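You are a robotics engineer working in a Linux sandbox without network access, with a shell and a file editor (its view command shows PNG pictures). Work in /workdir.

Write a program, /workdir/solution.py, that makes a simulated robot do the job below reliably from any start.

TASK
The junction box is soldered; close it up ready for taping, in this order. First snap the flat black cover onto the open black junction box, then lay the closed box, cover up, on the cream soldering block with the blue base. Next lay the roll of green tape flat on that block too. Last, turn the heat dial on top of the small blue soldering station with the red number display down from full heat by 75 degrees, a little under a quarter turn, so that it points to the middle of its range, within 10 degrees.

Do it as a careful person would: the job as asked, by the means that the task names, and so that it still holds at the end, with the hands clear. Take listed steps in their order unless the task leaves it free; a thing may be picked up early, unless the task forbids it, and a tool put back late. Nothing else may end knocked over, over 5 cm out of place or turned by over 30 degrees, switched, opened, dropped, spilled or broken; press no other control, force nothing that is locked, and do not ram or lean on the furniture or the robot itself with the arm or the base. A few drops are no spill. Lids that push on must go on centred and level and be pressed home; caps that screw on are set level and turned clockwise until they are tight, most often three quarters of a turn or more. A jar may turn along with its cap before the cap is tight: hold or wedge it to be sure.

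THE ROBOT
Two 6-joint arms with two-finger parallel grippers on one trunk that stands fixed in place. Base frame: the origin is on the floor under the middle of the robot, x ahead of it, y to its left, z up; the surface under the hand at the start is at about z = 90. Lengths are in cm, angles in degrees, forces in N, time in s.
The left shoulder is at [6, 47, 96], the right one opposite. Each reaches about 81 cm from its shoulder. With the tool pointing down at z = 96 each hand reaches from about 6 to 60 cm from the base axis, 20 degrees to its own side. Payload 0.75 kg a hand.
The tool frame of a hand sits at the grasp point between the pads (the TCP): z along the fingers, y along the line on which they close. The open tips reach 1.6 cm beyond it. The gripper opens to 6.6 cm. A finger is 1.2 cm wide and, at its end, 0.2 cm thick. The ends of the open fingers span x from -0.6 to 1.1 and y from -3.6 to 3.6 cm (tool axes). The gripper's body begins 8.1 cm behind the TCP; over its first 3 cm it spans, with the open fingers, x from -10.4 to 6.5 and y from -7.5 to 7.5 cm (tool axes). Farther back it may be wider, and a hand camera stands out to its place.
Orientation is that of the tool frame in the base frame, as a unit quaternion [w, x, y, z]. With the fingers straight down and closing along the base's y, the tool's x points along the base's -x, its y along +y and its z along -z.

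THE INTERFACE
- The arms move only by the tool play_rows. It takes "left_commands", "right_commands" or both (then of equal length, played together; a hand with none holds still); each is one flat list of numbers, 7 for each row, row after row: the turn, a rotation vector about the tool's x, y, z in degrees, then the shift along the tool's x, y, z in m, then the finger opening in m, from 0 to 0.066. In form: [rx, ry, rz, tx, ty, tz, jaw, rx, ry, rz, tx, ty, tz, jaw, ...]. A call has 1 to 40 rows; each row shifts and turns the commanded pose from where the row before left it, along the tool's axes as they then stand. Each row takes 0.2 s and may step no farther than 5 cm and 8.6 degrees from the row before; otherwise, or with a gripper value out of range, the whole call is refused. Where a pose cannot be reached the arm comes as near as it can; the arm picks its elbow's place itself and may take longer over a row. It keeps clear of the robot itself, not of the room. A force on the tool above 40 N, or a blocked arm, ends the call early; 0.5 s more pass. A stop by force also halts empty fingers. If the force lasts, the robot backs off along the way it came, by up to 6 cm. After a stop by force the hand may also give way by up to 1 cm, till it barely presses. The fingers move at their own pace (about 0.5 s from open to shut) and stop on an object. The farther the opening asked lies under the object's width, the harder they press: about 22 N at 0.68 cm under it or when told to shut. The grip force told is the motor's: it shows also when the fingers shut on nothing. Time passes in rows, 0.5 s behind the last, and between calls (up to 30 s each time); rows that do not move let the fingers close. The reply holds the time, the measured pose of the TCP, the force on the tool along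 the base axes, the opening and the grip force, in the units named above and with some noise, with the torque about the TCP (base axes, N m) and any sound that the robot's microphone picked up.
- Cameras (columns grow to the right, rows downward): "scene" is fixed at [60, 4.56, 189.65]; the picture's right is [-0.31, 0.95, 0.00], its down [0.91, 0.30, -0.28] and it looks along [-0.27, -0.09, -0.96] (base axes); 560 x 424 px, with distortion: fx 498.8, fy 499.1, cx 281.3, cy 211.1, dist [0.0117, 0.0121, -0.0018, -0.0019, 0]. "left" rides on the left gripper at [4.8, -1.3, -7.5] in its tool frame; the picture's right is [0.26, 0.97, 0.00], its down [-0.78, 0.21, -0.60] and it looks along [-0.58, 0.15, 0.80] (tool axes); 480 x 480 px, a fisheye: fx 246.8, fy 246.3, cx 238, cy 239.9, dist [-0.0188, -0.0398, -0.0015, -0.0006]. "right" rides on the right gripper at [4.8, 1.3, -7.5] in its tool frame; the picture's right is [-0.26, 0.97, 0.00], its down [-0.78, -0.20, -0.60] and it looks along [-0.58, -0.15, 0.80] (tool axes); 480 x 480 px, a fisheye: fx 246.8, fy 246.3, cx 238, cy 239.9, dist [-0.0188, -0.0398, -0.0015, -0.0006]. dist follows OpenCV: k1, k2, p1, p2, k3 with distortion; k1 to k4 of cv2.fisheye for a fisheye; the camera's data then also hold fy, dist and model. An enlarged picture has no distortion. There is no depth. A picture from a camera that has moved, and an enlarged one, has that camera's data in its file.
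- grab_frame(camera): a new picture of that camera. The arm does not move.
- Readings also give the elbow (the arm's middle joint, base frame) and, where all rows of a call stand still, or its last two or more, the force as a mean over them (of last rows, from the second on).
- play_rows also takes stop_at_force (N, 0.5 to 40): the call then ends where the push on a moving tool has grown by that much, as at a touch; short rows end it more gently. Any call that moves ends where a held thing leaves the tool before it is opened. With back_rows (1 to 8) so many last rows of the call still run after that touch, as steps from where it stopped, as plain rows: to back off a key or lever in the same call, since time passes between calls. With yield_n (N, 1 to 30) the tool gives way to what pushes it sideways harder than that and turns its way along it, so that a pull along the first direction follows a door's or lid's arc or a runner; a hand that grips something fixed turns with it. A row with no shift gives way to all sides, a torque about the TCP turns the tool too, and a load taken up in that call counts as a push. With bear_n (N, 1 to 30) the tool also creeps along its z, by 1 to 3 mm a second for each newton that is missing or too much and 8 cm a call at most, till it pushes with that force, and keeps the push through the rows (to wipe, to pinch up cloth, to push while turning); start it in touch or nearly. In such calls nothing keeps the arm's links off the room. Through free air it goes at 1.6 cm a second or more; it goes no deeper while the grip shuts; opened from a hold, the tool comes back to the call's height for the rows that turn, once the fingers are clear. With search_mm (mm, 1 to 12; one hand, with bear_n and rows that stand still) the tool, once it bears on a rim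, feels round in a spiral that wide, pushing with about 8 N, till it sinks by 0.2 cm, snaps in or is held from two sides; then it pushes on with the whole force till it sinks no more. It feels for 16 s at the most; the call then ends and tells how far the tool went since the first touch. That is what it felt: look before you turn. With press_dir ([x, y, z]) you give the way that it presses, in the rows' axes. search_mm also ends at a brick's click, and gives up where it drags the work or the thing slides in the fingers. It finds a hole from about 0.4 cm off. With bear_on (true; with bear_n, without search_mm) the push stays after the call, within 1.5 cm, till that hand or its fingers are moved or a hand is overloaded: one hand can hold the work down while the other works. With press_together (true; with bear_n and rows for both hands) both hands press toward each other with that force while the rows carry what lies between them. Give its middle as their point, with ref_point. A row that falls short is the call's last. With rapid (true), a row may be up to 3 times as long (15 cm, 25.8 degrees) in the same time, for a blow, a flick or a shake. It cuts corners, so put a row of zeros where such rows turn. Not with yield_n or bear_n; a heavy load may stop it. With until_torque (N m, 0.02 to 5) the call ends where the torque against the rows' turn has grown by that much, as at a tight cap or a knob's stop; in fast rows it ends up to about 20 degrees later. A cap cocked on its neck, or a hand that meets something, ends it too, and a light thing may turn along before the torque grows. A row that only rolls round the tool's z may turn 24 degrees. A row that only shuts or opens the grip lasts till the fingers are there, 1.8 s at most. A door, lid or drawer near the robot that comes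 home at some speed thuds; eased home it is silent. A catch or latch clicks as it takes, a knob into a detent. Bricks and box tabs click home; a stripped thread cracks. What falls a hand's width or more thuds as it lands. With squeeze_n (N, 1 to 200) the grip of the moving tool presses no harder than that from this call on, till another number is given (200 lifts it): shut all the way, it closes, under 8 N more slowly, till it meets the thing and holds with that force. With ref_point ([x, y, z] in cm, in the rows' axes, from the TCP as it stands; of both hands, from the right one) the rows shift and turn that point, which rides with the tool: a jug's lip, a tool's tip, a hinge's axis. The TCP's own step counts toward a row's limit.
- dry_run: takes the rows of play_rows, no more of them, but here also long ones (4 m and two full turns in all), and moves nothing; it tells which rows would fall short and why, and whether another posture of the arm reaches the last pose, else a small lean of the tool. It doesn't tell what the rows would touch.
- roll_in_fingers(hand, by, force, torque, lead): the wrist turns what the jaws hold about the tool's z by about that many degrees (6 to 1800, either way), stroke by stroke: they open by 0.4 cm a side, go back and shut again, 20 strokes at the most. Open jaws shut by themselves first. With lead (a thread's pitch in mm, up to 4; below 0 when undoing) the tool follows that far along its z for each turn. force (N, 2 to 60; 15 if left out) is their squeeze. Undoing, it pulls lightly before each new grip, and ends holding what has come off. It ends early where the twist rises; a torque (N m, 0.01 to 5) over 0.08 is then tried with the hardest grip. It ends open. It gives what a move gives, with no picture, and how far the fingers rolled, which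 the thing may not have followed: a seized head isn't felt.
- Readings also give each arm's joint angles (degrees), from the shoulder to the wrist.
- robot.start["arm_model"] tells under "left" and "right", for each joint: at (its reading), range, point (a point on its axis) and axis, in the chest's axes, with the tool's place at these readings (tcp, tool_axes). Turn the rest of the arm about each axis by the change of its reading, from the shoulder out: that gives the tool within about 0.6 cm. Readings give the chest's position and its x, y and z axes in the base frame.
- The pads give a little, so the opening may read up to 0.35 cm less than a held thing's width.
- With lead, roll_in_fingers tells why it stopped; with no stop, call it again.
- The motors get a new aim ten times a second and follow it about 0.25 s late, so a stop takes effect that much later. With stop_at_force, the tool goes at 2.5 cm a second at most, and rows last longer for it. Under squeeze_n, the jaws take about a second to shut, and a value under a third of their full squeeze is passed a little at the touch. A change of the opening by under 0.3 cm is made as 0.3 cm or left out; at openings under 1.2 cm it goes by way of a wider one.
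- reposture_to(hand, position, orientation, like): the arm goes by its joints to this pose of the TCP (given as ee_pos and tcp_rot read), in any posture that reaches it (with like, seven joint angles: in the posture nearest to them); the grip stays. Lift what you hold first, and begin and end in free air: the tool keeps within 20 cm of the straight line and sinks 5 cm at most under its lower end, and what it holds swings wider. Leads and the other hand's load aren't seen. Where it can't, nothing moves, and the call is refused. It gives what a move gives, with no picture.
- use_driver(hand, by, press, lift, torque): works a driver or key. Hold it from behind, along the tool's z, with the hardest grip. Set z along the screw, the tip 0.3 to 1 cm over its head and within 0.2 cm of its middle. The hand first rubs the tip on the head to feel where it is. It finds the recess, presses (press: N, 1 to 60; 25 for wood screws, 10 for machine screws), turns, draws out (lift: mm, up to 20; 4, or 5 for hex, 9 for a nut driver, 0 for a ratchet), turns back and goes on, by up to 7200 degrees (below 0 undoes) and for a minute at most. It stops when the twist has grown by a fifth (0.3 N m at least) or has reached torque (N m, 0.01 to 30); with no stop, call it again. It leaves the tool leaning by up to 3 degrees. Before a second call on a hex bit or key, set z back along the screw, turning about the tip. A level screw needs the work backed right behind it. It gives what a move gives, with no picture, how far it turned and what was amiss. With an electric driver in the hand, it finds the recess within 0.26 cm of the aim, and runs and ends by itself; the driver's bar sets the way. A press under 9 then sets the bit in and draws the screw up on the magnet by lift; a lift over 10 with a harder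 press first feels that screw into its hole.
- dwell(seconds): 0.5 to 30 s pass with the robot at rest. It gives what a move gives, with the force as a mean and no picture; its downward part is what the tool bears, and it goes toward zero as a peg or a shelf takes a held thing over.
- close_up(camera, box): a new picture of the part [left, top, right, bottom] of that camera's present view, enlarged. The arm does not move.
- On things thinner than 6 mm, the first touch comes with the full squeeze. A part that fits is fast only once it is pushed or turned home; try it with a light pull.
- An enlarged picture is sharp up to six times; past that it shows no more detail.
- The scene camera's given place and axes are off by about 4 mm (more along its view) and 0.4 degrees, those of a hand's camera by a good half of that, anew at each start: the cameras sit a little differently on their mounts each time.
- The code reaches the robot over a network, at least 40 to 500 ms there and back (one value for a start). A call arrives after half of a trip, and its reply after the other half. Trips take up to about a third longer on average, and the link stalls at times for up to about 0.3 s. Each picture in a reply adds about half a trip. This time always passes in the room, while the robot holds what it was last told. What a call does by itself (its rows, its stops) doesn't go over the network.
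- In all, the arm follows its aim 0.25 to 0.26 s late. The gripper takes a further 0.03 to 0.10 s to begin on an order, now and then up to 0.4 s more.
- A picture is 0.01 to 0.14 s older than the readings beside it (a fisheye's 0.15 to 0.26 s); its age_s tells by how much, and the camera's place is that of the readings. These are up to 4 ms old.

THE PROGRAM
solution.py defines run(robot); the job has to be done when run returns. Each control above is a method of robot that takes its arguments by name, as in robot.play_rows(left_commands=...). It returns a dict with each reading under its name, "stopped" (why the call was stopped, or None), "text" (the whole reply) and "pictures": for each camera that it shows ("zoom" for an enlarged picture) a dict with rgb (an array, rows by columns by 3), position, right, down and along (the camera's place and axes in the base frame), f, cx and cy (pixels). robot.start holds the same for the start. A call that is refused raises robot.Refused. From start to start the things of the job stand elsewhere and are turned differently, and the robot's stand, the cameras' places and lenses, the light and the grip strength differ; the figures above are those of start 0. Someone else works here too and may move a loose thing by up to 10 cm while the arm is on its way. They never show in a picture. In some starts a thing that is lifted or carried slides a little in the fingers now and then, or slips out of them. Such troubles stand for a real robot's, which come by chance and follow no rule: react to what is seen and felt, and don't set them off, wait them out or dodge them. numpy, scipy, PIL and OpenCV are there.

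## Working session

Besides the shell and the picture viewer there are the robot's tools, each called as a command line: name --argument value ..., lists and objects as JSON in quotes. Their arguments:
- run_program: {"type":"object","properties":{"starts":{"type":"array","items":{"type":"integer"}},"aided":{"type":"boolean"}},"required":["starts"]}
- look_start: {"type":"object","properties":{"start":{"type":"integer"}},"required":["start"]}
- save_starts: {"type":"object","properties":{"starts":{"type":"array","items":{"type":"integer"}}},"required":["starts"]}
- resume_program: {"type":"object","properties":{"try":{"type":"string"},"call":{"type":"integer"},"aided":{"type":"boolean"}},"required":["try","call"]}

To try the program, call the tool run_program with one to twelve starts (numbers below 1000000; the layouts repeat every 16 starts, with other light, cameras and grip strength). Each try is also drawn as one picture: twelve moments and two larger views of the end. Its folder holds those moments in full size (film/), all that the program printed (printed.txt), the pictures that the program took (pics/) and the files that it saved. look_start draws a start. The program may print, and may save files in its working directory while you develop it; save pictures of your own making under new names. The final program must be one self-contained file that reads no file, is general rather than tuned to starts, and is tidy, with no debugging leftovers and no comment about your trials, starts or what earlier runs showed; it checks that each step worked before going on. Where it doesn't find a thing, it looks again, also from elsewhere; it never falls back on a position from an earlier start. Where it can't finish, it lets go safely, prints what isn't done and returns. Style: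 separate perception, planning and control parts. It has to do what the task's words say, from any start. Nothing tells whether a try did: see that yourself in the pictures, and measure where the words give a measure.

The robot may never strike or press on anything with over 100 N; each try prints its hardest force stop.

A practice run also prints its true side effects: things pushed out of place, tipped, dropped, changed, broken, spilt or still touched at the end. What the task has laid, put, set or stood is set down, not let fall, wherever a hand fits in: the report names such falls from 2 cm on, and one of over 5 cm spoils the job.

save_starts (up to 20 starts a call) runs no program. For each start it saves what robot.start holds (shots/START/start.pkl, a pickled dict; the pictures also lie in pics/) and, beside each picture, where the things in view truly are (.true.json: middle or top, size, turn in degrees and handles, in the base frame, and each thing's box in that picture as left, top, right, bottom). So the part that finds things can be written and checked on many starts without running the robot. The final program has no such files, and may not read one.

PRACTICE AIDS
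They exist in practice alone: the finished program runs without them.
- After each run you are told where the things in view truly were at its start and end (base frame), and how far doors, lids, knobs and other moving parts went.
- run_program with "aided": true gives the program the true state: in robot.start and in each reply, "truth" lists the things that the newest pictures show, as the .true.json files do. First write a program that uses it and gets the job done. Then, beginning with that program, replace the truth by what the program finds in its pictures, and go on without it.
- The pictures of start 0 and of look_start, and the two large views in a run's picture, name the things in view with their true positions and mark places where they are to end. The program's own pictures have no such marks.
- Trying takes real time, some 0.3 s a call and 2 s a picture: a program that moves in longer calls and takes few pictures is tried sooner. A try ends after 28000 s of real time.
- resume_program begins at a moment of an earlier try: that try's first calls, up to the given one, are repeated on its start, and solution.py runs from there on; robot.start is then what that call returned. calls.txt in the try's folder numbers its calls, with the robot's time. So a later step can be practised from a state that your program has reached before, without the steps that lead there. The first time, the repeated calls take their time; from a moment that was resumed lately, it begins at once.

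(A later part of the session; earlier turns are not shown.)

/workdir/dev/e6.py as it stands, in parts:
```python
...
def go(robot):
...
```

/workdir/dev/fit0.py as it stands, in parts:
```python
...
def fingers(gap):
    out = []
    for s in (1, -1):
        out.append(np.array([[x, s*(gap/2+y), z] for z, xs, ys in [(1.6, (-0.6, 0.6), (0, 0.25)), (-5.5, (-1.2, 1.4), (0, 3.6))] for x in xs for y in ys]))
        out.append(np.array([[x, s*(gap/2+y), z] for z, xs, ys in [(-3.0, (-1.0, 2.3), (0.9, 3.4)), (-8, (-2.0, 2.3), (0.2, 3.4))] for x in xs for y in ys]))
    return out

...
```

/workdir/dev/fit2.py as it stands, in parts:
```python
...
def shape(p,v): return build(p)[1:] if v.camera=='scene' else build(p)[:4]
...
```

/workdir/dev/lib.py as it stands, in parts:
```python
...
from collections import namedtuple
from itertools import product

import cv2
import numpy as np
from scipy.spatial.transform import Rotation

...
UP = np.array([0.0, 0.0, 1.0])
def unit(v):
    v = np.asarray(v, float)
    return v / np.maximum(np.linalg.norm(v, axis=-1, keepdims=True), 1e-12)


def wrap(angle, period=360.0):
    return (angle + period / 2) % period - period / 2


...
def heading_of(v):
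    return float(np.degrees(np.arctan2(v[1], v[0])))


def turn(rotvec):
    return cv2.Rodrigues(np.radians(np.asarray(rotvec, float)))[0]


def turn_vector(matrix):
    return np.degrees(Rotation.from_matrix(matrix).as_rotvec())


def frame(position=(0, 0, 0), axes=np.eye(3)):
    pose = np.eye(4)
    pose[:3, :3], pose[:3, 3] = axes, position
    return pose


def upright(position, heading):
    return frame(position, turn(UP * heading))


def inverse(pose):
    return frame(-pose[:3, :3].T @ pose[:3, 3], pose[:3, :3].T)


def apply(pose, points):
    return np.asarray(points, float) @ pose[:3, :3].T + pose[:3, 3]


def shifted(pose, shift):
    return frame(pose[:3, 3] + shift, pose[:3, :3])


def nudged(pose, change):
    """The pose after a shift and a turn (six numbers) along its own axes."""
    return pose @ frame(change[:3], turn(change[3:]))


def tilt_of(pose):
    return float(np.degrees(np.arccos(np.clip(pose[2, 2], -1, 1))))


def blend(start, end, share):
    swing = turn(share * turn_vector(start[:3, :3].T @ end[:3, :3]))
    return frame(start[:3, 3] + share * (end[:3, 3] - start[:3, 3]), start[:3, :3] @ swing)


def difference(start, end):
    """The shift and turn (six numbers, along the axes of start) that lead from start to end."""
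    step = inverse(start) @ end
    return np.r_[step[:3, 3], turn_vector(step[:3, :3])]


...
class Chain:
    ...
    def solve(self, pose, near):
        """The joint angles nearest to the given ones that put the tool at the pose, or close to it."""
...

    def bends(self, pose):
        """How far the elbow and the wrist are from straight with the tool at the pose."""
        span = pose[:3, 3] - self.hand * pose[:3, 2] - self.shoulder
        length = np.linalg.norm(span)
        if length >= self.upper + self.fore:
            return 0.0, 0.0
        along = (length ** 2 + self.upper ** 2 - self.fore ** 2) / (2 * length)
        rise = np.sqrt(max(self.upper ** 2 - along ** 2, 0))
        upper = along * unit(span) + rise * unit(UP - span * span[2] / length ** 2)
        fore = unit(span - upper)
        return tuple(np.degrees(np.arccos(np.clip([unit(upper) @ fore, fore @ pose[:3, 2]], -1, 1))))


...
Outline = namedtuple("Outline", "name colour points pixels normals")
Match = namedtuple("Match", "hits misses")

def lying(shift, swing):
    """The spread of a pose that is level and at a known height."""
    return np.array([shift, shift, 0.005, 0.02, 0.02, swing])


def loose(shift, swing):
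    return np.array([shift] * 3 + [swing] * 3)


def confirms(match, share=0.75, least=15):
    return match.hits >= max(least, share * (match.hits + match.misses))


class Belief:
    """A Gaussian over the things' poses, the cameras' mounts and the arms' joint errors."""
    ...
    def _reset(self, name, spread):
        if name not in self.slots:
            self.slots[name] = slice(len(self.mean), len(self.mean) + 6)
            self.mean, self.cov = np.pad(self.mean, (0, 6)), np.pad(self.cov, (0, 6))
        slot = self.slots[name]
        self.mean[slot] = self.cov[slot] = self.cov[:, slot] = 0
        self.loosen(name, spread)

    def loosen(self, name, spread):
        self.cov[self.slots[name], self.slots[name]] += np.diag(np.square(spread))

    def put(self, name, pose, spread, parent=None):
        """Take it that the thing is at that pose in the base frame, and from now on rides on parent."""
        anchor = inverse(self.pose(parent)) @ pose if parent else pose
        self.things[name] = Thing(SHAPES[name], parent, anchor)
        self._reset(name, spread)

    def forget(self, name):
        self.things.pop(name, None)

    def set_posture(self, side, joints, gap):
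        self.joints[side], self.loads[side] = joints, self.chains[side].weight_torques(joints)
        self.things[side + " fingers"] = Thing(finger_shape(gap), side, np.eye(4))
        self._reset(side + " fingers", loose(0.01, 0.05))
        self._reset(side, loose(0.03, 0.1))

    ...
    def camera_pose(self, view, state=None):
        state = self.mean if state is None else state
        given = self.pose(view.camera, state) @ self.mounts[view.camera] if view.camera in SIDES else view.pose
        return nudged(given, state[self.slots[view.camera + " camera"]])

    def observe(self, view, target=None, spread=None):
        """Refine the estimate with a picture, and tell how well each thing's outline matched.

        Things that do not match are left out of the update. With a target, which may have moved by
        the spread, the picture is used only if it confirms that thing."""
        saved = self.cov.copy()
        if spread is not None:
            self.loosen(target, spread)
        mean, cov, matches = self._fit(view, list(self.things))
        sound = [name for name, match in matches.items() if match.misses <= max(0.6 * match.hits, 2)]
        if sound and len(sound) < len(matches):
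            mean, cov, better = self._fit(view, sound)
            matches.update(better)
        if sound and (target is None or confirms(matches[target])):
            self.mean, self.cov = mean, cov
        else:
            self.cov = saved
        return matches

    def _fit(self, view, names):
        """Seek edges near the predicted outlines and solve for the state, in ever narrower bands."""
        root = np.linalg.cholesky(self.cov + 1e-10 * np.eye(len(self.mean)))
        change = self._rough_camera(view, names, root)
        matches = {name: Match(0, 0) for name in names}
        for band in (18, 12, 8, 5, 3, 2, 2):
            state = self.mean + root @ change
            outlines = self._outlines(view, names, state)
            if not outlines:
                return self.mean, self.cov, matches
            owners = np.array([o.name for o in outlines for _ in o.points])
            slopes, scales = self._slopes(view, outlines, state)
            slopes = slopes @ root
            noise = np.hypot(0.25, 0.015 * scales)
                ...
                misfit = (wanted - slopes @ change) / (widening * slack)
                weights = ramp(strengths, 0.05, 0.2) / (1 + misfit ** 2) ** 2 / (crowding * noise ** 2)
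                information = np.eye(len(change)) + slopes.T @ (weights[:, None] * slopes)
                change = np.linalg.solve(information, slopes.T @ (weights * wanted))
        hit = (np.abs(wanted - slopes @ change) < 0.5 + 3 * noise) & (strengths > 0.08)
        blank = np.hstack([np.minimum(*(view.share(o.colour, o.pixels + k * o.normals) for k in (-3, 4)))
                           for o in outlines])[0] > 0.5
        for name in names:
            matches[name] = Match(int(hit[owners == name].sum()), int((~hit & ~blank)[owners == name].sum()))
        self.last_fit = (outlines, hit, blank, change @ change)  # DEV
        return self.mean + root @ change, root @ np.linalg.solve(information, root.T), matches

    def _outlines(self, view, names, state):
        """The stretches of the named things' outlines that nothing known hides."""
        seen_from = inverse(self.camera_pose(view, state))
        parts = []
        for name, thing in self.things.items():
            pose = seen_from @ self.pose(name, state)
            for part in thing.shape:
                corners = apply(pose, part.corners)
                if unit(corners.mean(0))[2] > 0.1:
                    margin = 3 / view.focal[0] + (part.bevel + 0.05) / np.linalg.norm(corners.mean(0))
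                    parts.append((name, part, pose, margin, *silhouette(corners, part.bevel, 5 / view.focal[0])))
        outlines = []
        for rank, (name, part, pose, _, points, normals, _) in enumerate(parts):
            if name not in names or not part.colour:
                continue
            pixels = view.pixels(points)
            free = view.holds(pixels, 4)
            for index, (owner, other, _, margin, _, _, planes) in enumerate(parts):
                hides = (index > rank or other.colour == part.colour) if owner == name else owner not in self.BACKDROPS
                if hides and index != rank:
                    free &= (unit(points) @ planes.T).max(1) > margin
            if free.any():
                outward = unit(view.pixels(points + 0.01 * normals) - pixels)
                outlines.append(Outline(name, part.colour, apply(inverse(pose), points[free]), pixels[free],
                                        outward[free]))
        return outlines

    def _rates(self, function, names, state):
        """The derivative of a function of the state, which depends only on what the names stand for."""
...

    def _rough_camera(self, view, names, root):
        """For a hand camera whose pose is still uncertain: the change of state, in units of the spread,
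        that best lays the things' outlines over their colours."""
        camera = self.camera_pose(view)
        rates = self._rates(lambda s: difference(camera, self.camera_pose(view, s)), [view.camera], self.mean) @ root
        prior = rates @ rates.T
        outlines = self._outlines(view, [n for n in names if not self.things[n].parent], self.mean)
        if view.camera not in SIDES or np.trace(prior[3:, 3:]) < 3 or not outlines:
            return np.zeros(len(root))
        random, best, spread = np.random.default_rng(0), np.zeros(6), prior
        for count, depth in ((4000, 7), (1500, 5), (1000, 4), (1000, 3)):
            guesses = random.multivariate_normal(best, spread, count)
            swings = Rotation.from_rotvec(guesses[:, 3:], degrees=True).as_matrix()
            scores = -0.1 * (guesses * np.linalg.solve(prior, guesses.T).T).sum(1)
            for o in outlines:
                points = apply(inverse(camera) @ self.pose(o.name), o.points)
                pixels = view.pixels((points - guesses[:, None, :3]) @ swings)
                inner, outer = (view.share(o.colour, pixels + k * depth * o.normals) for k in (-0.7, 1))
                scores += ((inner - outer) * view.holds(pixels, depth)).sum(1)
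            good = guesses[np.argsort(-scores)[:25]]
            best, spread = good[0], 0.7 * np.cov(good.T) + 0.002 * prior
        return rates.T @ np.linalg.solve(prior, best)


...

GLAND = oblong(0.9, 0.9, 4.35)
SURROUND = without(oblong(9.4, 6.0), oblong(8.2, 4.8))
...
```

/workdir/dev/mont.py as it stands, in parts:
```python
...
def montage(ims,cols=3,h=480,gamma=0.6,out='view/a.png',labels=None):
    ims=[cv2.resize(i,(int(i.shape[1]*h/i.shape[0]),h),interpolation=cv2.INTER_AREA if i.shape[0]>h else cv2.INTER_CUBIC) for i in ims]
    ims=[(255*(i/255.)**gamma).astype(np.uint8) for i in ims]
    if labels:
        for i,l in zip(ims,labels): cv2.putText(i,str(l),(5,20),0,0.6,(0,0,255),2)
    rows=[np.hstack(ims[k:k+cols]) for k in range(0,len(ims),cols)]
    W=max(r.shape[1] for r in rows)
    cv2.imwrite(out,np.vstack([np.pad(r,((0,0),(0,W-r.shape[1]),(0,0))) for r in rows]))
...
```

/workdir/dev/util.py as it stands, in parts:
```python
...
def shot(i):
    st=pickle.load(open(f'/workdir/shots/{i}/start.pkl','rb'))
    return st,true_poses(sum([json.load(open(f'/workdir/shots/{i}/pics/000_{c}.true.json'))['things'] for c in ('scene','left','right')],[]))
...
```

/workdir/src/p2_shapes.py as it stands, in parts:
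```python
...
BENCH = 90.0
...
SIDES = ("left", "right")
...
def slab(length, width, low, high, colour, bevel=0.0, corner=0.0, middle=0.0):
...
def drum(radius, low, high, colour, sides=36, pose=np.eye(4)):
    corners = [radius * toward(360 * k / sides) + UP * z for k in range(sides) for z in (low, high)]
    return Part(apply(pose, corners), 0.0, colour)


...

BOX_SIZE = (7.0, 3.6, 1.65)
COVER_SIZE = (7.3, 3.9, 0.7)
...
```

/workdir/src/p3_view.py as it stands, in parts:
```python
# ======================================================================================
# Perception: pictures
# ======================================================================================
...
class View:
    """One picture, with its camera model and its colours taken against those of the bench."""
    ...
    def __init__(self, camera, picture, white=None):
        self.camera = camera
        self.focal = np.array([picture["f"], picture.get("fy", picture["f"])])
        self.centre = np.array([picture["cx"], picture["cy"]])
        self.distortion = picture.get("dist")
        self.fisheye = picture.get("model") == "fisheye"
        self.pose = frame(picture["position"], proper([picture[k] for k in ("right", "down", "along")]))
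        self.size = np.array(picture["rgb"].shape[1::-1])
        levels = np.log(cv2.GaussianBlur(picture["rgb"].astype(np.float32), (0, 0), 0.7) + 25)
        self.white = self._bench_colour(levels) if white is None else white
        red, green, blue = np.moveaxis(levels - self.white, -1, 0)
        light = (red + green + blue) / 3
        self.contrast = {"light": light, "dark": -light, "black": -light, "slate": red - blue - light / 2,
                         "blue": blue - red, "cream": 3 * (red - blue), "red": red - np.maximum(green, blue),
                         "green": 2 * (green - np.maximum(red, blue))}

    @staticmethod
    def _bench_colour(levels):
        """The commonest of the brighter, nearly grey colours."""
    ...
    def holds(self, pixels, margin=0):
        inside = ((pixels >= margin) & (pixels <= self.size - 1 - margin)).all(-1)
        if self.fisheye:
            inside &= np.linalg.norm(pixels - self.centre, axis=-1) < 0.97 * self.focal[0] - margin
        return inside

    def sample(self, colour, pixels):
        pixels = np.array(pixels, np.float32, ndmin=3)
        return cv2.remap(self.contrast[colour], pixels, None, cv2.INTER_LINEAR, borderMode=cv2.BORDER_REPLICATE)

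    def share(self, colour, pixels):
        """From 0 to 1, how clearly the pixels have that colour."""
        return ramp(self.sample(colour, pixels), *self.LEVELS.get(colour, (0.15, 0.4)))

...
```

View /workdir/view/a.png

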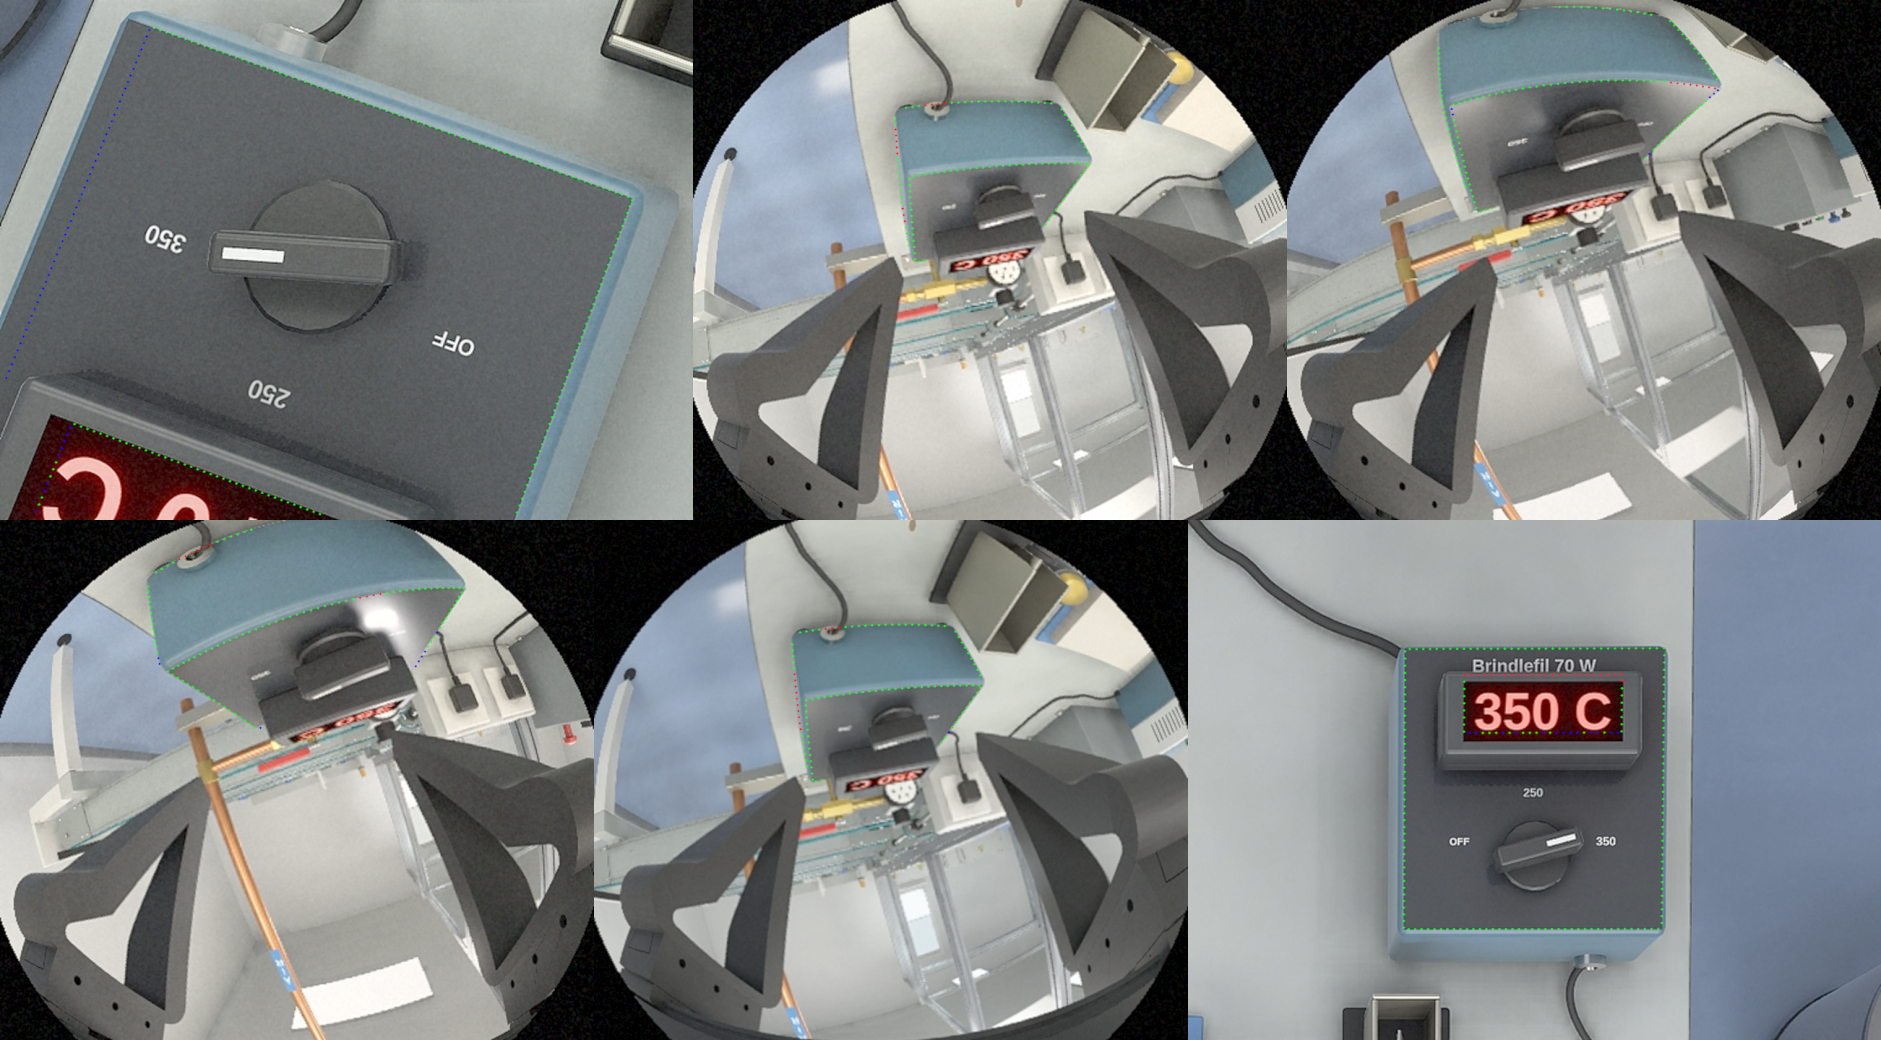

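```bash
cd /workdir && python3 - <<'EOF'
s=open('src/p0_head.py').read()
s=s.replace("from itertools import product\n","from functools import cache\nfrom itertools import product\n").replace("from scipy.spatial.transform","from scipy import ndimage, optimize\nfrom scipy.spatial.transform")
open('src/p0_head.py','w').write(s)

s=open('src/p1_geometry.py').read()
a=s.index("    def bends(self, pose):")
s=s[:a]+'''    def bends(self, poses):
        """How far the elbow and the wrist are from straight, and the roll from its middle, at tool poses."""
        span = poses[..., :3, 3] - self.hand * poses[..., :3, 2] - self.shoulder
        line, length = unit(span), np.linalg.norm(span, axis=-1, keepdims=True)
        along = np.minimum((length ** 2 + self.upper ** 2 - self.fore ** 2) / (2 * length), self.upper)
        upper = along * line + np.sqrt(self.upper ** 2 - along ** 2) * unit(UP - line * line[..., 2:])
        fore = unit(span - upper)
        roll = wrap(heading_of(poses[..., :3, 1]) - 90 - heading_of(span))
        return angle_between(upper, fore), angle_between(fore, poses[..., :3, 2]), roll

    def line(self, start, end, shares):
        """Tool poses on the straight line between two, turning the way that the roll joint can go."""
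        bearings = [heading_of(pose[:3, 3] - self.hand * pose[:3, 2] - self.shoulder) for pose in (start, end)]
        swivel = wrap(bearings[1] - bearings[0]) + self.bends(end)[2] - self.bends(start)[2]
        rest = turn_vector(start[:3, :3].T @ turn(-UP * swivel) @ end[:3, :3])
        return [frame(start[:3, 3] + share * (end[:3, 3] - start[:3, 3]),
                      turn(UP * share * swivel) @ start[:3, :3] @ turn(share * rest)) for share in shares]

    def within_reach(self, pose):
        """The pose, drawn in toward the shoulder as far as the elbow needs."""
        inward = unit((self.shoulder - pose[:3, 3] + self.hand * pose[:3, 2]) * (1, 1, 0))
        poses = np.array([shifted(pose, inward * way) for way in range(30)])
        return poses[np.argmax(self.bends(poses)[0] >= 28)]


'''
s=s.replace('''    return float(np.degrees(np.arctan2(v[1], v[0])))
''','''    return np.degrees(np.arctan2(v[..., 1], v[..., 0]))


def angle_between(a, b):
    return np.degrees(np.arccos(np.clip((unit(a) * unit(b)).sum(-1), -1, 1)))
''')
s=s.replace('''    return float(np.degrees(np.arccos(np.clip(pose[2, 2], -1, 1))))
''','''    return angle_between(pose[:3, 2], UP)


def apart(first, second):
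    """The distance between two poses, seen from above."""
    return np.linalg.norm(first[..., :2, 3] - second[..., :2, 3], axis=-1)
''')
a=s.index("def blend("); b=s.index("def difference("); s=s[:a]+s[b:]
s=s.replace('''    return np.asarray(points, float) @ pose[:3, :3].T + pose[:3, 3]''','''    """The points as moved by a pose, or by each of a stack of poses."""
    origin = pose[:3, 3] if pose.ndim == 2 else pose[..., None, :3, 3]
    return np.asarray(points, float) @ pose[..., :3, :3].swapaxes(-1, -2) + origin''')
open('src/p1_geometry.py','w').write(s)

s=open('src/p2_shapes.py').read()
s=s[:s.index("BOX_SIZE = ")]+'''def corners_of(shape):
    return np.vstack([part.corners + part.bevel * np.sign(part.corners - part.corners.mean(0)) for part in shape])


def hand_pose(heading, lean, tip):
    """The tool leaning toward the heading and closing level across it, the fingertips' low edge at tip."""
    axes = turn(UP * heading) @ turn((0, -lean, 0)) @ np.diag([-1.0, 1.0, -1.0])
    return frame(np.array(tip) - axes @ FINGERTIP, axes)


FINGERTIP = np.array([0.84, 0.0, 1.57])
COVER_SEAT = frame((0, 0, 1.37))
TAPE_RADIUS, TAPE_BORE = 3.1, 1.75
BLOCK_TOP = np.array([10.0, 6.0, 2.0])
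PANEL_HEIGHT, DIAL_HEIGHT, DIAL_BAR_WIDTH = 7.5, 9.5, 1.25

BOX = [slab(7.0, 3.6, 0, 1.65, "dark", bevel=0.19, corner=0.42),
       drum(0.67, 3.2, 4.94, "dark", sides=12, pose=frame((0, 0, 0.76), turn((0, 90, 0))))]
COVER = [slab(7.3, 3.9, 0.35, 0.7, "dark", bevel=0.1), slab(6.4, 3.0, 0, 0.35, "dark")]
SHAPES = {
    "box": BOX,
    "cover": COVER,
    "closed box": BOX + [COVER[0]._replace(corners=apply(COVER_SEAT, COVER[0].corners))],
    "tape": [drum(TAPE_RADIUS, 0, 1.9, "green")],
    "block": [slab(23, 15, 0, 0.42, "blue", bevel=0.2), slab(20.6, 12.5, 0.4, BLOCK_TOP[2], None)],
    "station": [slab(15, 14, 0.3, 7.45, "wall", bevel=0.56, middle=3.5),
                slab(14.3, 13.3, 7.48, PANEL_HEIGHT, "slate", middle=3.5),
                slab(4.2, 10.0, PANEL_HEIGHT, 10.3, None, middle=6.5), drum(2.8, PANEL_HEIGHT, DIAL_HEIGHT, None, 12)],
}


'''
s=s.replace('slab(6.4, 3.0, 0, 0.35, "dark")]','slab(6.4, 3.0, 0, 0.35, None)]')
open('src/p2_shapes.py','w').write(s)

s=open('src/p3_view.py').read()
s=s.replace('''"green": 2 * (green - np.maximum(red, blue))}
''','''"green": 2 * (green - np.maximum(red, blue))}
        if camera in SIDES:  # From above, glossy walls mirror the bench and show no colour of their own.
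            self.contrast["wall"] = self.contrast["blue"]
''')
open('src/p3_view.py','w').write(s)

s=open('src/p4_belief.py').read()
s=s.replace('Match = namedtuple("Match", "hits misses")','''# blanks: outline points that cannot be judged, as the same colour lies on both sides.
Match = namedtuple("Match", "hits misses blanks")''')
s=s.replace('''def confirms(match, share=0.75, least=15):
    return match.hits >= max(least, share * (match.hits + match.misses))
''','''def confirms(match):
    return match.hits >= max(10, 3 * match.misses, match.blanks)


def refutes(match):
    return match.misses >= max(8, match.hits)
''')
s=s.replace('''    def set_posture(self, side, joints, gap):
''','''    def held_by(self, side):
        return next((name for name, thing in self.things.items() if name in SHAPES and thing.parent == side), None)

    def standing(self):
        return [name for name, thing in self.things.items() if not thing.parent]

    def set_posture(self, side, joints, gap):
        way = np.linalg.norm(joints - self.joints.get(side, joints))
        self.loosen(side + " flange", loose(0.012, 0.03) * np.sqrt(way))
''').replace("self._reset(side, loose(0.03, 0.1))","self._reset(side, loose(0.025, 0.08))")
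a=s.index("    def observe("); b=s.index("        for band in")
s=s[:a]+'''    def observe(self, view, doubts):
        """Refine the estimate with a picture, and tell how well each thing's outline matched.

        doubts gives the spread by which certain things may have moved; the picture is used only if it
        confirms these. Other things that do not match are left out of the update."""
        saved = self.cov.copy()
        for name, spread in doubts.items():
            self.loosen(name, spread)
        mean, cov, matches = self._fit(view, list(self.things))
        sound = [name for name, match in matches.items() if match.misses <= max(0.6 * match.hits, 2)]
        if len(sound) < len(matches) and set(doubts) <= set(sound):
            mean, cov, better = self._fit(view, sound)
            matches.update(better)
        if all(confirms(matches[name]) for name in doubts):
            self.mean, self.cov = mean, cov
        else:
            self.cov = saved
        return matches

    def _fit(self, view, names):
        """Seek edges near the predicted outlines and solve for the state, in ever narrower bands."""
        root = np.linalg.cholesky(self.cov + 1e-10 * np.eye(len(self.mean)))
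        change = np.zeros(len(root))
        if view.camera in SIDES:
            change += self._rough(view, [name for name in self.standing() if name in names], None, root)
            held = self.held_by(view.camera)
            change += self._rough(view, [held], held, root) if held in names else 0
        matches = {name: Match(0, 0, 0) for name in names}
'''+s[b:]
s=s.replace('''            matches[name] = Match(int(hit[owners == name].sum()), int((~hit & ~blank)[owners == name].sum()))''','''            matches[name] = Match(*(int(kind[owners == name].sum()) for kind in (hit, ~hit & ~blank, ~hit & blank)))''')
s=s.replace("if name not in names or not part.colour:","if name not in names or part.colour not in view.contrast:")
a=s.index("    def _rough_camera(")
s=s[:a]+'''    def _rough(self, view, names, pivot, root):
        """Where a group of things is poorly known as the camera sees it: the change of state, in units of
        the spread, that best lays their outlines over their colours. The group turns about the pivot
        thing, or else about the camera."""
        camera = self.camera_pose(view)

        def seen(state):
            return inverse(self.camera_pose(view, state)) @ (self.pose(pivot, state) if pivot else camera)

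        centre = seen(self.mean)
        rates = self._rates(lambda state: difference(centre, seen(state)), [view.camera, pivot], self.mean) @ root
        prior = rates @ rates.T
        if np.trace(prior[:3, :3]) < 0.4:
            return np.zeros(len(root))
        outlines = self._outlines(view, names, self.mean)
        random, best, spread = np.random.default_rng(0), np.zeros(6), prior
        for count, depth in ((4000, 7), (1500, 5), (1000, 4), (1000, 3)):
            guesses = np.vstack([best, random.multivariate_normal(best, spread, count)])
            poses = np.tile(np.eye(4), (len(guesses), 1, 1))
            poses[:, :3, :3] = Rotation.from_rotvec(guesses[:, 3:], degrees=True).as_matrix()
            poses[:, :3, 3] = guesses[:, :3]
            scores = -0.1 * (guesses * np.linalg.solve(prior, guesses.T).T).sum(1)
            for o in outlines:
                pixels = view.pixels(apply(centre @ poses @ inverse(camera @ centre) @ self.pose(o.name), o.points))
                inner, outer = (view.share(o.colour, pixels + k * depth * o.normals) for k in (-0.7, 1))
                scores += ((inner - outer) * view.holds(pixels, depth)).sum(1)
            good = guesses[np.argsort(-scores)[:25]]
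            best, spread = good[0], 0.7 * np.cov(good.T) + 0.002 * prior
        return rates.T @ np.linalg.solve(prior, best)


'''
open('src/p4_belief.py','w').write(s)
EOF
cat > src/p5_top.py <<'EOF'
# ======================================================================================
# Perception: maps of the bench
# ======================================================================================

CELL = 0.25
MAP_LOW, MAP_HIGH = np.array([16.0, -44.0]), np.array([92.0, 56.0])
MAP = np.stack(np.meshgrid(*(np.arange(a, b, CELL) for a, b in zip(MAP_LOW, MAP_HIGH)), indexing="ij"), -1)


def cells(points):
    index = np.rint((points[..., :2] - MAP_LOW) / CELL).astype(int)
    return tuple(np.clip(index[..., axis], 0, MAP.shape[axis] - 1) for axis in (0, 1))


def disc(radius):
    return cv2.getStructuringElement(cv2.MORPH_ELLIPSE, (2 * round(radius / CELL) + 1,) * 2)


def footprint(points):
    hull = cv2.convexHull(np.stack(cells(points)[::-1], -1).astype(np.int32))
    return cv2.fillConvexPoly(np.zeros(MAP.shape[:2], np.uint8), hull, 1)


def oblong(length, width, middle=0.0):
    return lambda x, y: (np.abs(x - middle) <= length / 2) & (np.abs(y) <= width / 2)


def ring(inner, outer):
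    return lambda x, y: (np.hypot(x, y) >= inner) & (np.hypot(x, y) <= outer)


def without(region, *holes):
    return lambda x, y: region(x, y) & ~np.any([hole(x, y) for hole in holes], axis=0)


def terminals(x, y):
    return oblong(1.1, 1.2, 1.4)(np.abs(x), y)


@cache
def points_in(region, height, step=0.11):
    x, y = np.mgrid[-128:129, -128:129] * step
    inside = region(x, y)
    return np.stack([x[inside], y[inside], np.full(inside.sum(), height)], -1)


GLAND = oblong(0.9, 0.9, 4.35)
SURROUND = without(oblong(9.4, 6.0), oblong(8.2, 4.8))
BESIDE_GLAND = without(SURROUND, oblong(3, 2.4, 4.3))
COVER_FACE = without(oblong(7.0, 3.6), oblong(4.6, 0.9))
OVER_TERMINALS = without(terminals, oblong(5, 0.7))
PANEL = without(oblong(13.8, 12.8, 3.5), oblong(4.5, 10, 6.5))

# How each thing looks from above: the period of its heading, then weight, colour, height and region.
# A perfect fit scores about 1.
PATTERNS = {
    "tape": (1, [(1.0, "green", 1.9, ring(2.2, 2.9)), (-0.7, "green", 1.0, ring(4.0, 4.6)),
                 (-0.5, "green", 1.9, ring(0, 1.4))]),
    "block": (180, [(0.3, "cream", 2.0, oblong(19.5, 11.5)), (-0.7, "blue", 2.0, oblong(20, 12)),
                    (0.8, "blue", 0.4, without(oblong(22.7, 14.7), oblong(21.6, 13.5)))]),
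    "box": (360, [(0.7, "black", 1.2, without(oblong(6.7, 3.3), oblong(5.2, 2.2))), (0.3, "dark", 0.8, GLAND),
                  (-0.7, "black", 0.4, terminals), (-0.7, "dark", 0.8, BESIDE_GLAND)]),
    "cover": (180, [(0.5, "dark", 0.7, COVER_FACE), (0.5, "dark", 0.7, OVER_TERMINALS),
                    (-0.7, "dark", 0.7, SURROUND)]),
    "closed box": (360, [(0.35, "dark", 2.1, COVER_FACE), (0.45, "dark", 2.1, OVER_TERMINALS),
                         (0.2, "dark", 0.8, GLAND), (-0.7, "dark", 0.8, BESIDE_GLAND)]),
    "station": (360, [(0.7, "dark", PANEL_HEIGHT, PANEL), (-0.4, "blue", PANEL_HEIGHT, PANEL),
                      (0.5, "red", 10.3, oblong(2.6, 7.6, 6.5)),
                      (-0.4, "dark", PANEL_HEIGHT, without(oblong(18, 17, 3.5), oblong(15.5, 14.5, 3.5)))]),
}


class TopView:
    """A picture laid out over the bench as if seen from straight above."""

    UNSEEN = np.float32(0.3)

    def __init__(self, view, camera_pose):
        self.view, self.camera_pose, self.layers = view, camera_pose, {}

    def _share(self, colour, points):
        pixels = self.view.pixels(apply(inverse(self.camera_pose), points))
        return np.where(self.view.holds(pixels), self.view.share(colour, pixels), self.UNSEEN)

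    def _layer(self, colour, height):
        if (colour, height) not in self.layers:
            self.layers[colour, height] = self._share(colour, np.insert(MAP, 2, BENCH + height, axis=-1))
        return self.layers[colour, height]

    def likeness(self, name, pose):
        return sum(weight * self._share(colour, apply(pose, points_in(region, height))).mean()
                   for weight, colour, height, region in PATTERNS[name][1])

    def candidates(self, name, count=4):
        """The poses on the bench at which the thing fits best, the best first."""
        period, regions = PATTERNS[name]
        best, headings = np.full(MAP.shape[:2], -np.inf), np.zeros(MAP.shape[:2])
        for heading in range(0, period, 6):
            scores = 0
            for weight, colour, height, region in regions:
                offsets = np.rint(points_in(region, 0) @ turn(UP * heading).T / CELL).astype(int)
                half = np.abs(offsets).max()
                kernel = np.zeros((2 * half + 1,) * 2, np.float32)
                np.add.at(kernel, tuple(offsets.T[:2] + half), weight / len(offsets))
                scores = scores + cv2.filter2D(self._layer(colour, height), -1, kernel)
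            headings, best = np.where(scores > best, heading, headings), np.maximum(scores, best)
        for _ in range(count):
            cell = np.unravel_index(np.argmax(best), best.shape)
            if best[cell] < 0.4:
                return
            yield upright((*MAP[cell], BENCH), headings[cell])
            best[np.linalg.norm(MAP - MAP[cell], axis=-1) < 2.5] = -np.inf

    def clutter(self, known):
        """Heights of all that stands on the bench apart from the known convex bodies, each guessed from
        the area that it covers. What the picture does not show counts as tall."""
        odd = np.max([self._layer(colour, 0) for colour in ("dark", "blue", "green", "light")], axis=0) > 0.5
        pixels = self.view.pixels(apply(inverse(self.camera_pose), np.insert(MAP, 2, BENCH, axis=-1)))
        odd |= ndimage.gaussian_gradient_magnitude(self.view.sample("light", pixels), 0.7) > 0.03
        odd = (odd | ~self.view.holds(pixels)).astype(np.uint8)
        eye = self.camera_pose[:3, 3]
        for corners in known:
            shadow = eye + (corners - eye) * (BENCH - eye[2]) / (corners[:, 2:] - eye[2])
            odd[cv2.dilate(footprint(shadow), disc(1.0)) > 0] = 0
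        odd = cv2.morphologyEx(odd, cv2.MORPH_CLOSE, disc(0.5))
        odd = (odd | (self._areas(1 - odd) < 45)) & (self._areas(odd) + 9 * (1 - odd) > 8)
        bulky = cv2.morphologyEx(odd, cv2.MORPH_OPEN, disc(1.5))
        heights = np.where(bulky, np.interp(self._areas(bulky), (70, 110, 350, 450), (4.3, 7.5, 7.5, 17)), odd)
        free = self._areas(1 - bulky)
        near_corner = MAP[free == free.max()].min(0)
        heights[(MAP < near_corner + 1.5).any(-1)] = 0.5
        return cv2.erode(heights, disc(0.25))

    @staticmethod
    def _areas(mask):
        labels = ndimage.label(mask)[0]
        return np.bincount(labels.ravel())[labels] * (labels > 0) * CELL ** 2


EOF
cat > src/p6_eyes.py <<'EOF'
# ======================================================================================
# Perception: looking
# ======================================================================================


class Eyes:
    """Takes pictures and keeps the belief and the map of obstacles up to date with them."""

    def __init__(self, robot, belief):
        self.robot, self.belief = robot, belief
        self.scene = View("scene", robot.start["pictures"]["scene"])
        self.clutter = np.zeros(MAP.shape[:2])

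    def view(self, camera):
        view = View(camera, self.robot.grab_frame(camera=camera)["pictures"][camera])
        if camera == "scene":
            self.scene = view
        return view

    def close_up(self, points):
        """An enlarged scene picture round the points."""
        pixels = self.scene.pixels(apply(inverse(self.belief.camera_pose(self.scene)), points))
        half = max(9.0, *(np.ptp(pixels, axis=0) / 2 + 10) / (4, 3)) * np.array([4, 3])
        middle = np.clip((pixels.min(0) + pixels.max(0)) / 2, half, self.scene.size - half)
        box = np.r_[middle - half, middle + half].astype(int).tolist()
        return View("scene", self.robot.close_up(camera="scene", box=box)["pictures"]["zoom"], self.scene.white)

    def find_fingers(self, side):
        """Fit a hand camera's mount to its fingers. The lighter of two pictures hides dark things behind them."""
        picture = self.robot.grab_frame(camera=side)["pictures"][side]
        lighter = np.maximum(picture["rgb"], self.robot.start["pictures"][side]["rgb"])
        self.belief.observe(View(side, {**picture, "rgb": lighter}), {side + " fingers": loose(0, 0)})

    def ground(self, *left_out):
        """Heights over the bench of all that stands on it, but for the named things."""
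        heights = self.clutter
        for corners in self._bodies(left_out):
            heights = np.maximum(heights, footprint(corners) * (corners[:, 2].max() - BENCH))
        return heights

    def _bodies(self, left_out=()):
        return [apply(self.belief.pose(name), corners_of([part]))
                for name in self.belief.standing() if name not in left_out for part in SHAPES[name]]

    def survey(self, names, camera="scene"):
        """Confirm or find the things with one camera. Those that it does not show are forgotten."""
        view = self.view(camera)
        lost = [name for name in names if name not in self.belief.things or not self._verify(name, view, 0.2)]
        for name in lost:
            self.belief.forget(name)
        for name in lost:
            for pose in TopView(view, self.belief.camera_pose(view)).candidates(name):
                self.belief.put(name, *self._resting(name, pose, self.belief.camera_pose(view)[:3, 3]))
                if self._verify(name, view, 0.6):
                    break
                self.belief.forget(name)
        return [name for name in names if name not in self.belief.things]

    def map_clutter(self):
        self.clutter = TopView(self.scene, self.belief.camera_pose(self.scene)).clutter(self._bodies())

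    def _verify(self, name, view, doubt):
        saved = self.belief.mean, self.belief.cov.copy()
        if view.camera == "scene":
            self.belief.observe(view, {name: lying(doubt, 8 * doubt)})
            view = self.close_up(apply(self.belief.pose(name), corners_of(SHAPES[name])))
        match = self.belief.observe(view, {name: lying(doubt, 8 * doubt)})[name]
        likeness = TopView(view, self.belief.camera_pose(view)).likeness(name, self.belief.pose(name))
        self.last_likeness = likeness  # DEV
        if confirms(match) and likeness > 0.6:
            return True
        self.belief.mean, self.belief.cov = saved
        return False

    def _resting(self, name, pose, eye):
        """The pose and its spread for a thing seen as if on the bench, once it rests on what is under it."""
        if name in Belief.BACKDROPS:
            return pose, lying(1.5, 3)
        heights = np.maximum(self.ground(name) * (self.ground(name) > self.clutter), 0)
        sole = sole_of(name, 0.0)
        for _ in range(2):
            under = heights[cells(apply(pose, sole))]
            *slope, foot = optimize.linprog([0, 0, 1], A_ub=-(sole + UP), b_ub=-under, bounds=(None, None)).x
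            pose = shifted(pose, (eye - pose[:3, 3]) * (BENCH + foot - pose[2, 3]) / (eye[2] - pose[2, 3]))
        if np.ptp(under) < 0.1:
            return pose, lying(1.5, 3)
        return nudged(pose, np.r_[0, 0, 0, np.degrees(np.arctan([slope[1], -slope[0], 0]))]), loose(0.5, 6)

    def dial_angle(self):
        """Where the dial's white mark points, counter-clockwise from the middle of its range, or None."""
        view = self.close_up(apply(self.belief.pose("station"), SHAPES["station"][1].corners))
        self.belief.observe(view, {"station": lying(0.03, 0.2)})
        seen = inverse(self.belief.camera_pose(view)) @ self.belief.pose("station")
        angles = np.arange(-100, 100, 0.5)
        poses = seen @ np.array([upright(UP * DIAL_HEIGHT, angle) for angle in angles])

        def light(aside):
            return view.sample("light", view.pixels(apply(poses, np.linspace((1.0, aside, 0), (2.2, aside, 0), 12))))

        ridge = np.mean([(light(aside) - np.maximum(light(aside - 0.33), light(aside + 0.33))).mean(1)
                         for aside in (-0.08, 0.08)], axis=0)
        if ridge.max() < 0.2:
            return None
        return float(np.average(angles, weights=np.maximum(ridge - ridge.max() / 2, 0)))


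EOF
python3 - <<'EOF'
s=open('/workdir/src/p5_top.py').read()
s=s.replace('''GLAND = oblong''','''@cache
def sole_of(name, margin):
    """Points spread under a loose thing, out to a margin round it."""
    if name == "tape":
        return points_in(ring(0, TAPE_RADIUS + margin), 0.0, (TAPE_RADIUS + margin) / 4.2)
    x, y = np.meshgrid(np.linspace(-1, 1, 9) * (3.6 + margin), np.linspace(-1, 1, 5) * (1.9 + margin))
    gland = [] if name == "cover" else [(4.9 + margin, aside * (0.7 + margin), 0) for aside in (-1, 0, 1)]
    return np.array([*zip(x.ravel(), y.ravel(), 0 * x.ravel()), *gland])


GLAND = oblong''',1)
open('/workdir/src/p5_top.py','w').write(s)
EOF
cat src/p*.py > dev/lib.py
cat > dev/t6.py <<'EOF'
from util import *
ims=[]; lab=[]
for i in map(int,sys.argv[1:]):
    st,tp=shot(i); v=View('scene',st['pictures']['scene']); top=TopView(v,v.pose); out=[]; t=time.time(); known=[]
    b=Belief(st)
    for n in ('box','cover','tape','block','station'):
        C=list(top.candidates(n)); k=[j for j,p in enumerate(C) if n in tp and apart(p,tp[n])<2.6]
        if not k: out.append(n+' MISSING'); continue
        p=C[k[0]]; d=difference(tp[n],p); out.append(f"{n} #{k[0]} {top.likeness(n,p):.2f}/{max([top.likeness(n,q) for q in C if apart(p,q)>5]+[0]):.2f} a={wrap(d[5],PATTERNS[n][0]):.0f}")
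        b.put(n,p,lying(1.5,4))
    m=b.observe(v,{})
    print(i,' | '.join(out),round(time.time()-t,1))
    H=TopView(v,b.camera_pose(v)).clutter([apply(b.pose(n),corners_of([q])) for n in b.standing() for q in SHAPES[n]])
    px=v.pixels(apply(inverse(b.camera_pose(v)),np.insert(MAP,2,90,axis=-1))).astype(np.float32); im=cv2.remap(st['pictures']['scene']['rgb'][:,:,::-1].copy(),px,None,cv2.INTER_LINEAR)
    col=cv2.applyColorMap((np.sqrt(H/17)*255).astype(np.uint8),cv2.COLORMAP_JET); ims.append(np.where(H[...,None]>0,im//2+col//2,im)[::-1,::-1].copy()); lab.append(i)
montage(ims[:16],4,330,gamma=1,labels=lab)
EOF
python3 dev/t6.py 0 1 2 3 4 5 6 7 24 22 10 11 44 77 36 63
```

```text
0 box #0 0.98/0.48 a=-1 | cover #0 0.97/0.79 a=0 | tape #0 0.99/0.00 a=0 | block #0 1.05/0.00 a=1 | station #0 0.92/0.00 a=0 5.7Traceback (most recent call last):
  File "/workdir/dev/t6.py", line 13, in <module>
    H=TopView(v,b.camera_pose(v)).clutter([apply(b.pose(n),corners_of([q])) for n in b.standing() for q in SHAPES[n]])
  File "/workdir/dev/lib.py", line 735, in clutter
    odd |= ndimage.gaussian_gradient_magnitude(self.view.sample("light", pixels), 0.7) > 0.03
           ^^^^^^^
NameError: name 'ndimage' is not defined
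```

```bash
cd /workdir && cat src/p0_head.py | tail -12; grep -n "^import\|^from" dev/lib.py; grep -n "^class TopView" dev/lib.py; ls src
```

```text
"""Close a junction box, lay it and a roll of tape on a soldering block, and turn a heat dial down.

Perception fits shape models to the pictures and keeps one joint estimate of the things, the
cameras and the arms' reading errors. Planning picks grasps and places that are in reach and clear.
Control drives the soft arms. The job at the end strings these together and checks every step.
"""
from collections import namedtuple
from functools import cache
from itertools import product

7:from collections import namedtuple
8:from functools import cache
9:from itertools import product
11:import cv2
12:import numpy as np
13:from scipy.spatial.transform import Rotation
689:class TopView:
p0_head.py
p1_geometry.py
p2_shapes.py
p3_view.py
p4_belief.py
p5_top.py
p6_eyes.py
p8_control.py
```

```bash
cd /workdir && python3 - <<'EOF'
s=open('src/p1_geometry.py').read()
a=s.index('# ====='); open('src/p1_geometry.py','w').write(s[a:])
h=open('src/p0_head.py').read().rstrip()+"\n\nimport cv2\nimport numpy as np\nfrom scipy import ndimage, optimize\nfrom scipy.spatial.transform import Rotation\n\n"
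open('src/p0_head.py','w').write(h)
EOF
cat src/p*.py > dev/lib.py; wc -l src/*; python3 dev/t6.py 0 1 2 3 4 5 6 7 24 22 10 11 44 77 36 63
```

```text
   15 src/p0_head.py
  168 src/p1_geometry.py
   66 src/p2_shapes.py
  109 src/p3_view.py
  249 src/p4_belief.py
  149 src/p5_top.py
  106 src/p6_eyes.py
   91 src/p8_control.py
  953 total
0 box #0 0.98/0.48 a=-1 | cover #0 0.97/0.79 a=0 | tape #0 0.99/0.00 a=0 | block #0 1.05/0.00 a=1 | station #0 0.92/0.00 a=0 6.7
1 box #0 0.99/0.53 a=-1 | cover #0 0.81/0.80 a=0 | tape #0 0.98/0.00 a=0 | block #0 0.99/0.00 a=2 | station #0 0.92/0.00 a=0 6.6
2 box #0 0.90/0.44 a=-1 | cover #0 0.92/0.79 a=0 | tape #0 0.99/0.00 a=0 | block #0 0.93/0.59 a=-1 | station #0 1.08/0.76 a=0 6.9
3 box #0 0.98/0.52 a=-3 | cover #0 0.99/0.84 a=0 | tape #0 0.97/0.00 a=0 | block #0 0.89/0.60 a=2 | station #0 1.03/0.72 a=0 7.1
4 box #0 0.85/0.54 a=-1 | cover #0 0.96/0.78 a=-6 | tape #0 0.72/0.00 a=0 | block #0 0.94/0.54 a=-3 | station #0 0.94/0.00 a=0 5.9
5 box #0 0.96/0.54 a=1 | cover #0 0.96/0.77 a=0 | tape #0 0.99/0.00 a=0 | block #0 1.02/0.00 a=2 | station #0 0.95/0.00 a=-6 4.5
6 box #0 0.72/0.44 a=-3 | cover #0 0.81/0.72 a=0 | tape #0 0.99/0.00 a=0 | block #0 0.88/0.00 a=2 | station #0 0.98/0.00 a=0 4.8
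7 box #0 0.92/0.44 a=-3 | cover #0 0.96/0.75 a=0 | tape #0 0.99/0.00 a=0 | block #0 0.88/0.66 a=-3 | station #0 1.01/0.75 a=0 6.5
24 box #0 0.98/0.53 a=2 | cover #0 0.95/0.78 a=0 | tape #0 0.98/0.00 a=0 | block #0 1.03/0.58 a=-2 | station #0 0.93/0.00 a=0 6.5
22 box #0 0.79/0.57 a=-3 | cover #0 0.82/0.76 a=0 | tape #0 0.97/0.00 a=0 | block #0 0.68/0.51 a=2 | station #0 0.79/0.63 a=-6 6.9
10 box #0 0.83/0.55 a=-2 | cover #0 0.89/0.70 a=0 | tape #0 1.00/0.00 a=-0 | block #0 1.05/0.00 a=2 | station #0 0.92/0.69 a=0 7.5
11 box #0 0.96/0.37 a=1 | cover #0 0.98/0.79 a=0 | tape #0 1.00/0.00 a=-0 | block #0 0.89/0.00 a=2 | station #0 0.97/0.79 a=0 6.7
44 box #0 0.85/0.52 a=2 | cover MISSING | tape #0 0.99/0.00 a=0 | block #0 0.85/0.63 a=-2 | station #0 0.97/0.00 a=0 5.0
77 box #0 0.94/0.45 a=-3 | cover #0 0.94/0.79 a=0 | tape #0 0.98/0.00 a=0 | block #0 0.94/0.56 a=2 | station #0 0.97/0.73 a=0 4.6
36 box #0 0.90/0.48 a=-1 | cover #1 0.76/0.80 a=0 | tape #0 0.99/0.00 a=0 | block #0 0.81/0.54 a=-3 | station #0 1.01/0.71 a=0 6.8
63 box #0 0.96/0.55 a=-2 | cover #0 0.93/0.81 a=0 | tape #0 0.98/0.00 a=-0 | block #0 0.93/0.60 a=3 | station #0 0.89/0.00 a=-6 6.7
```

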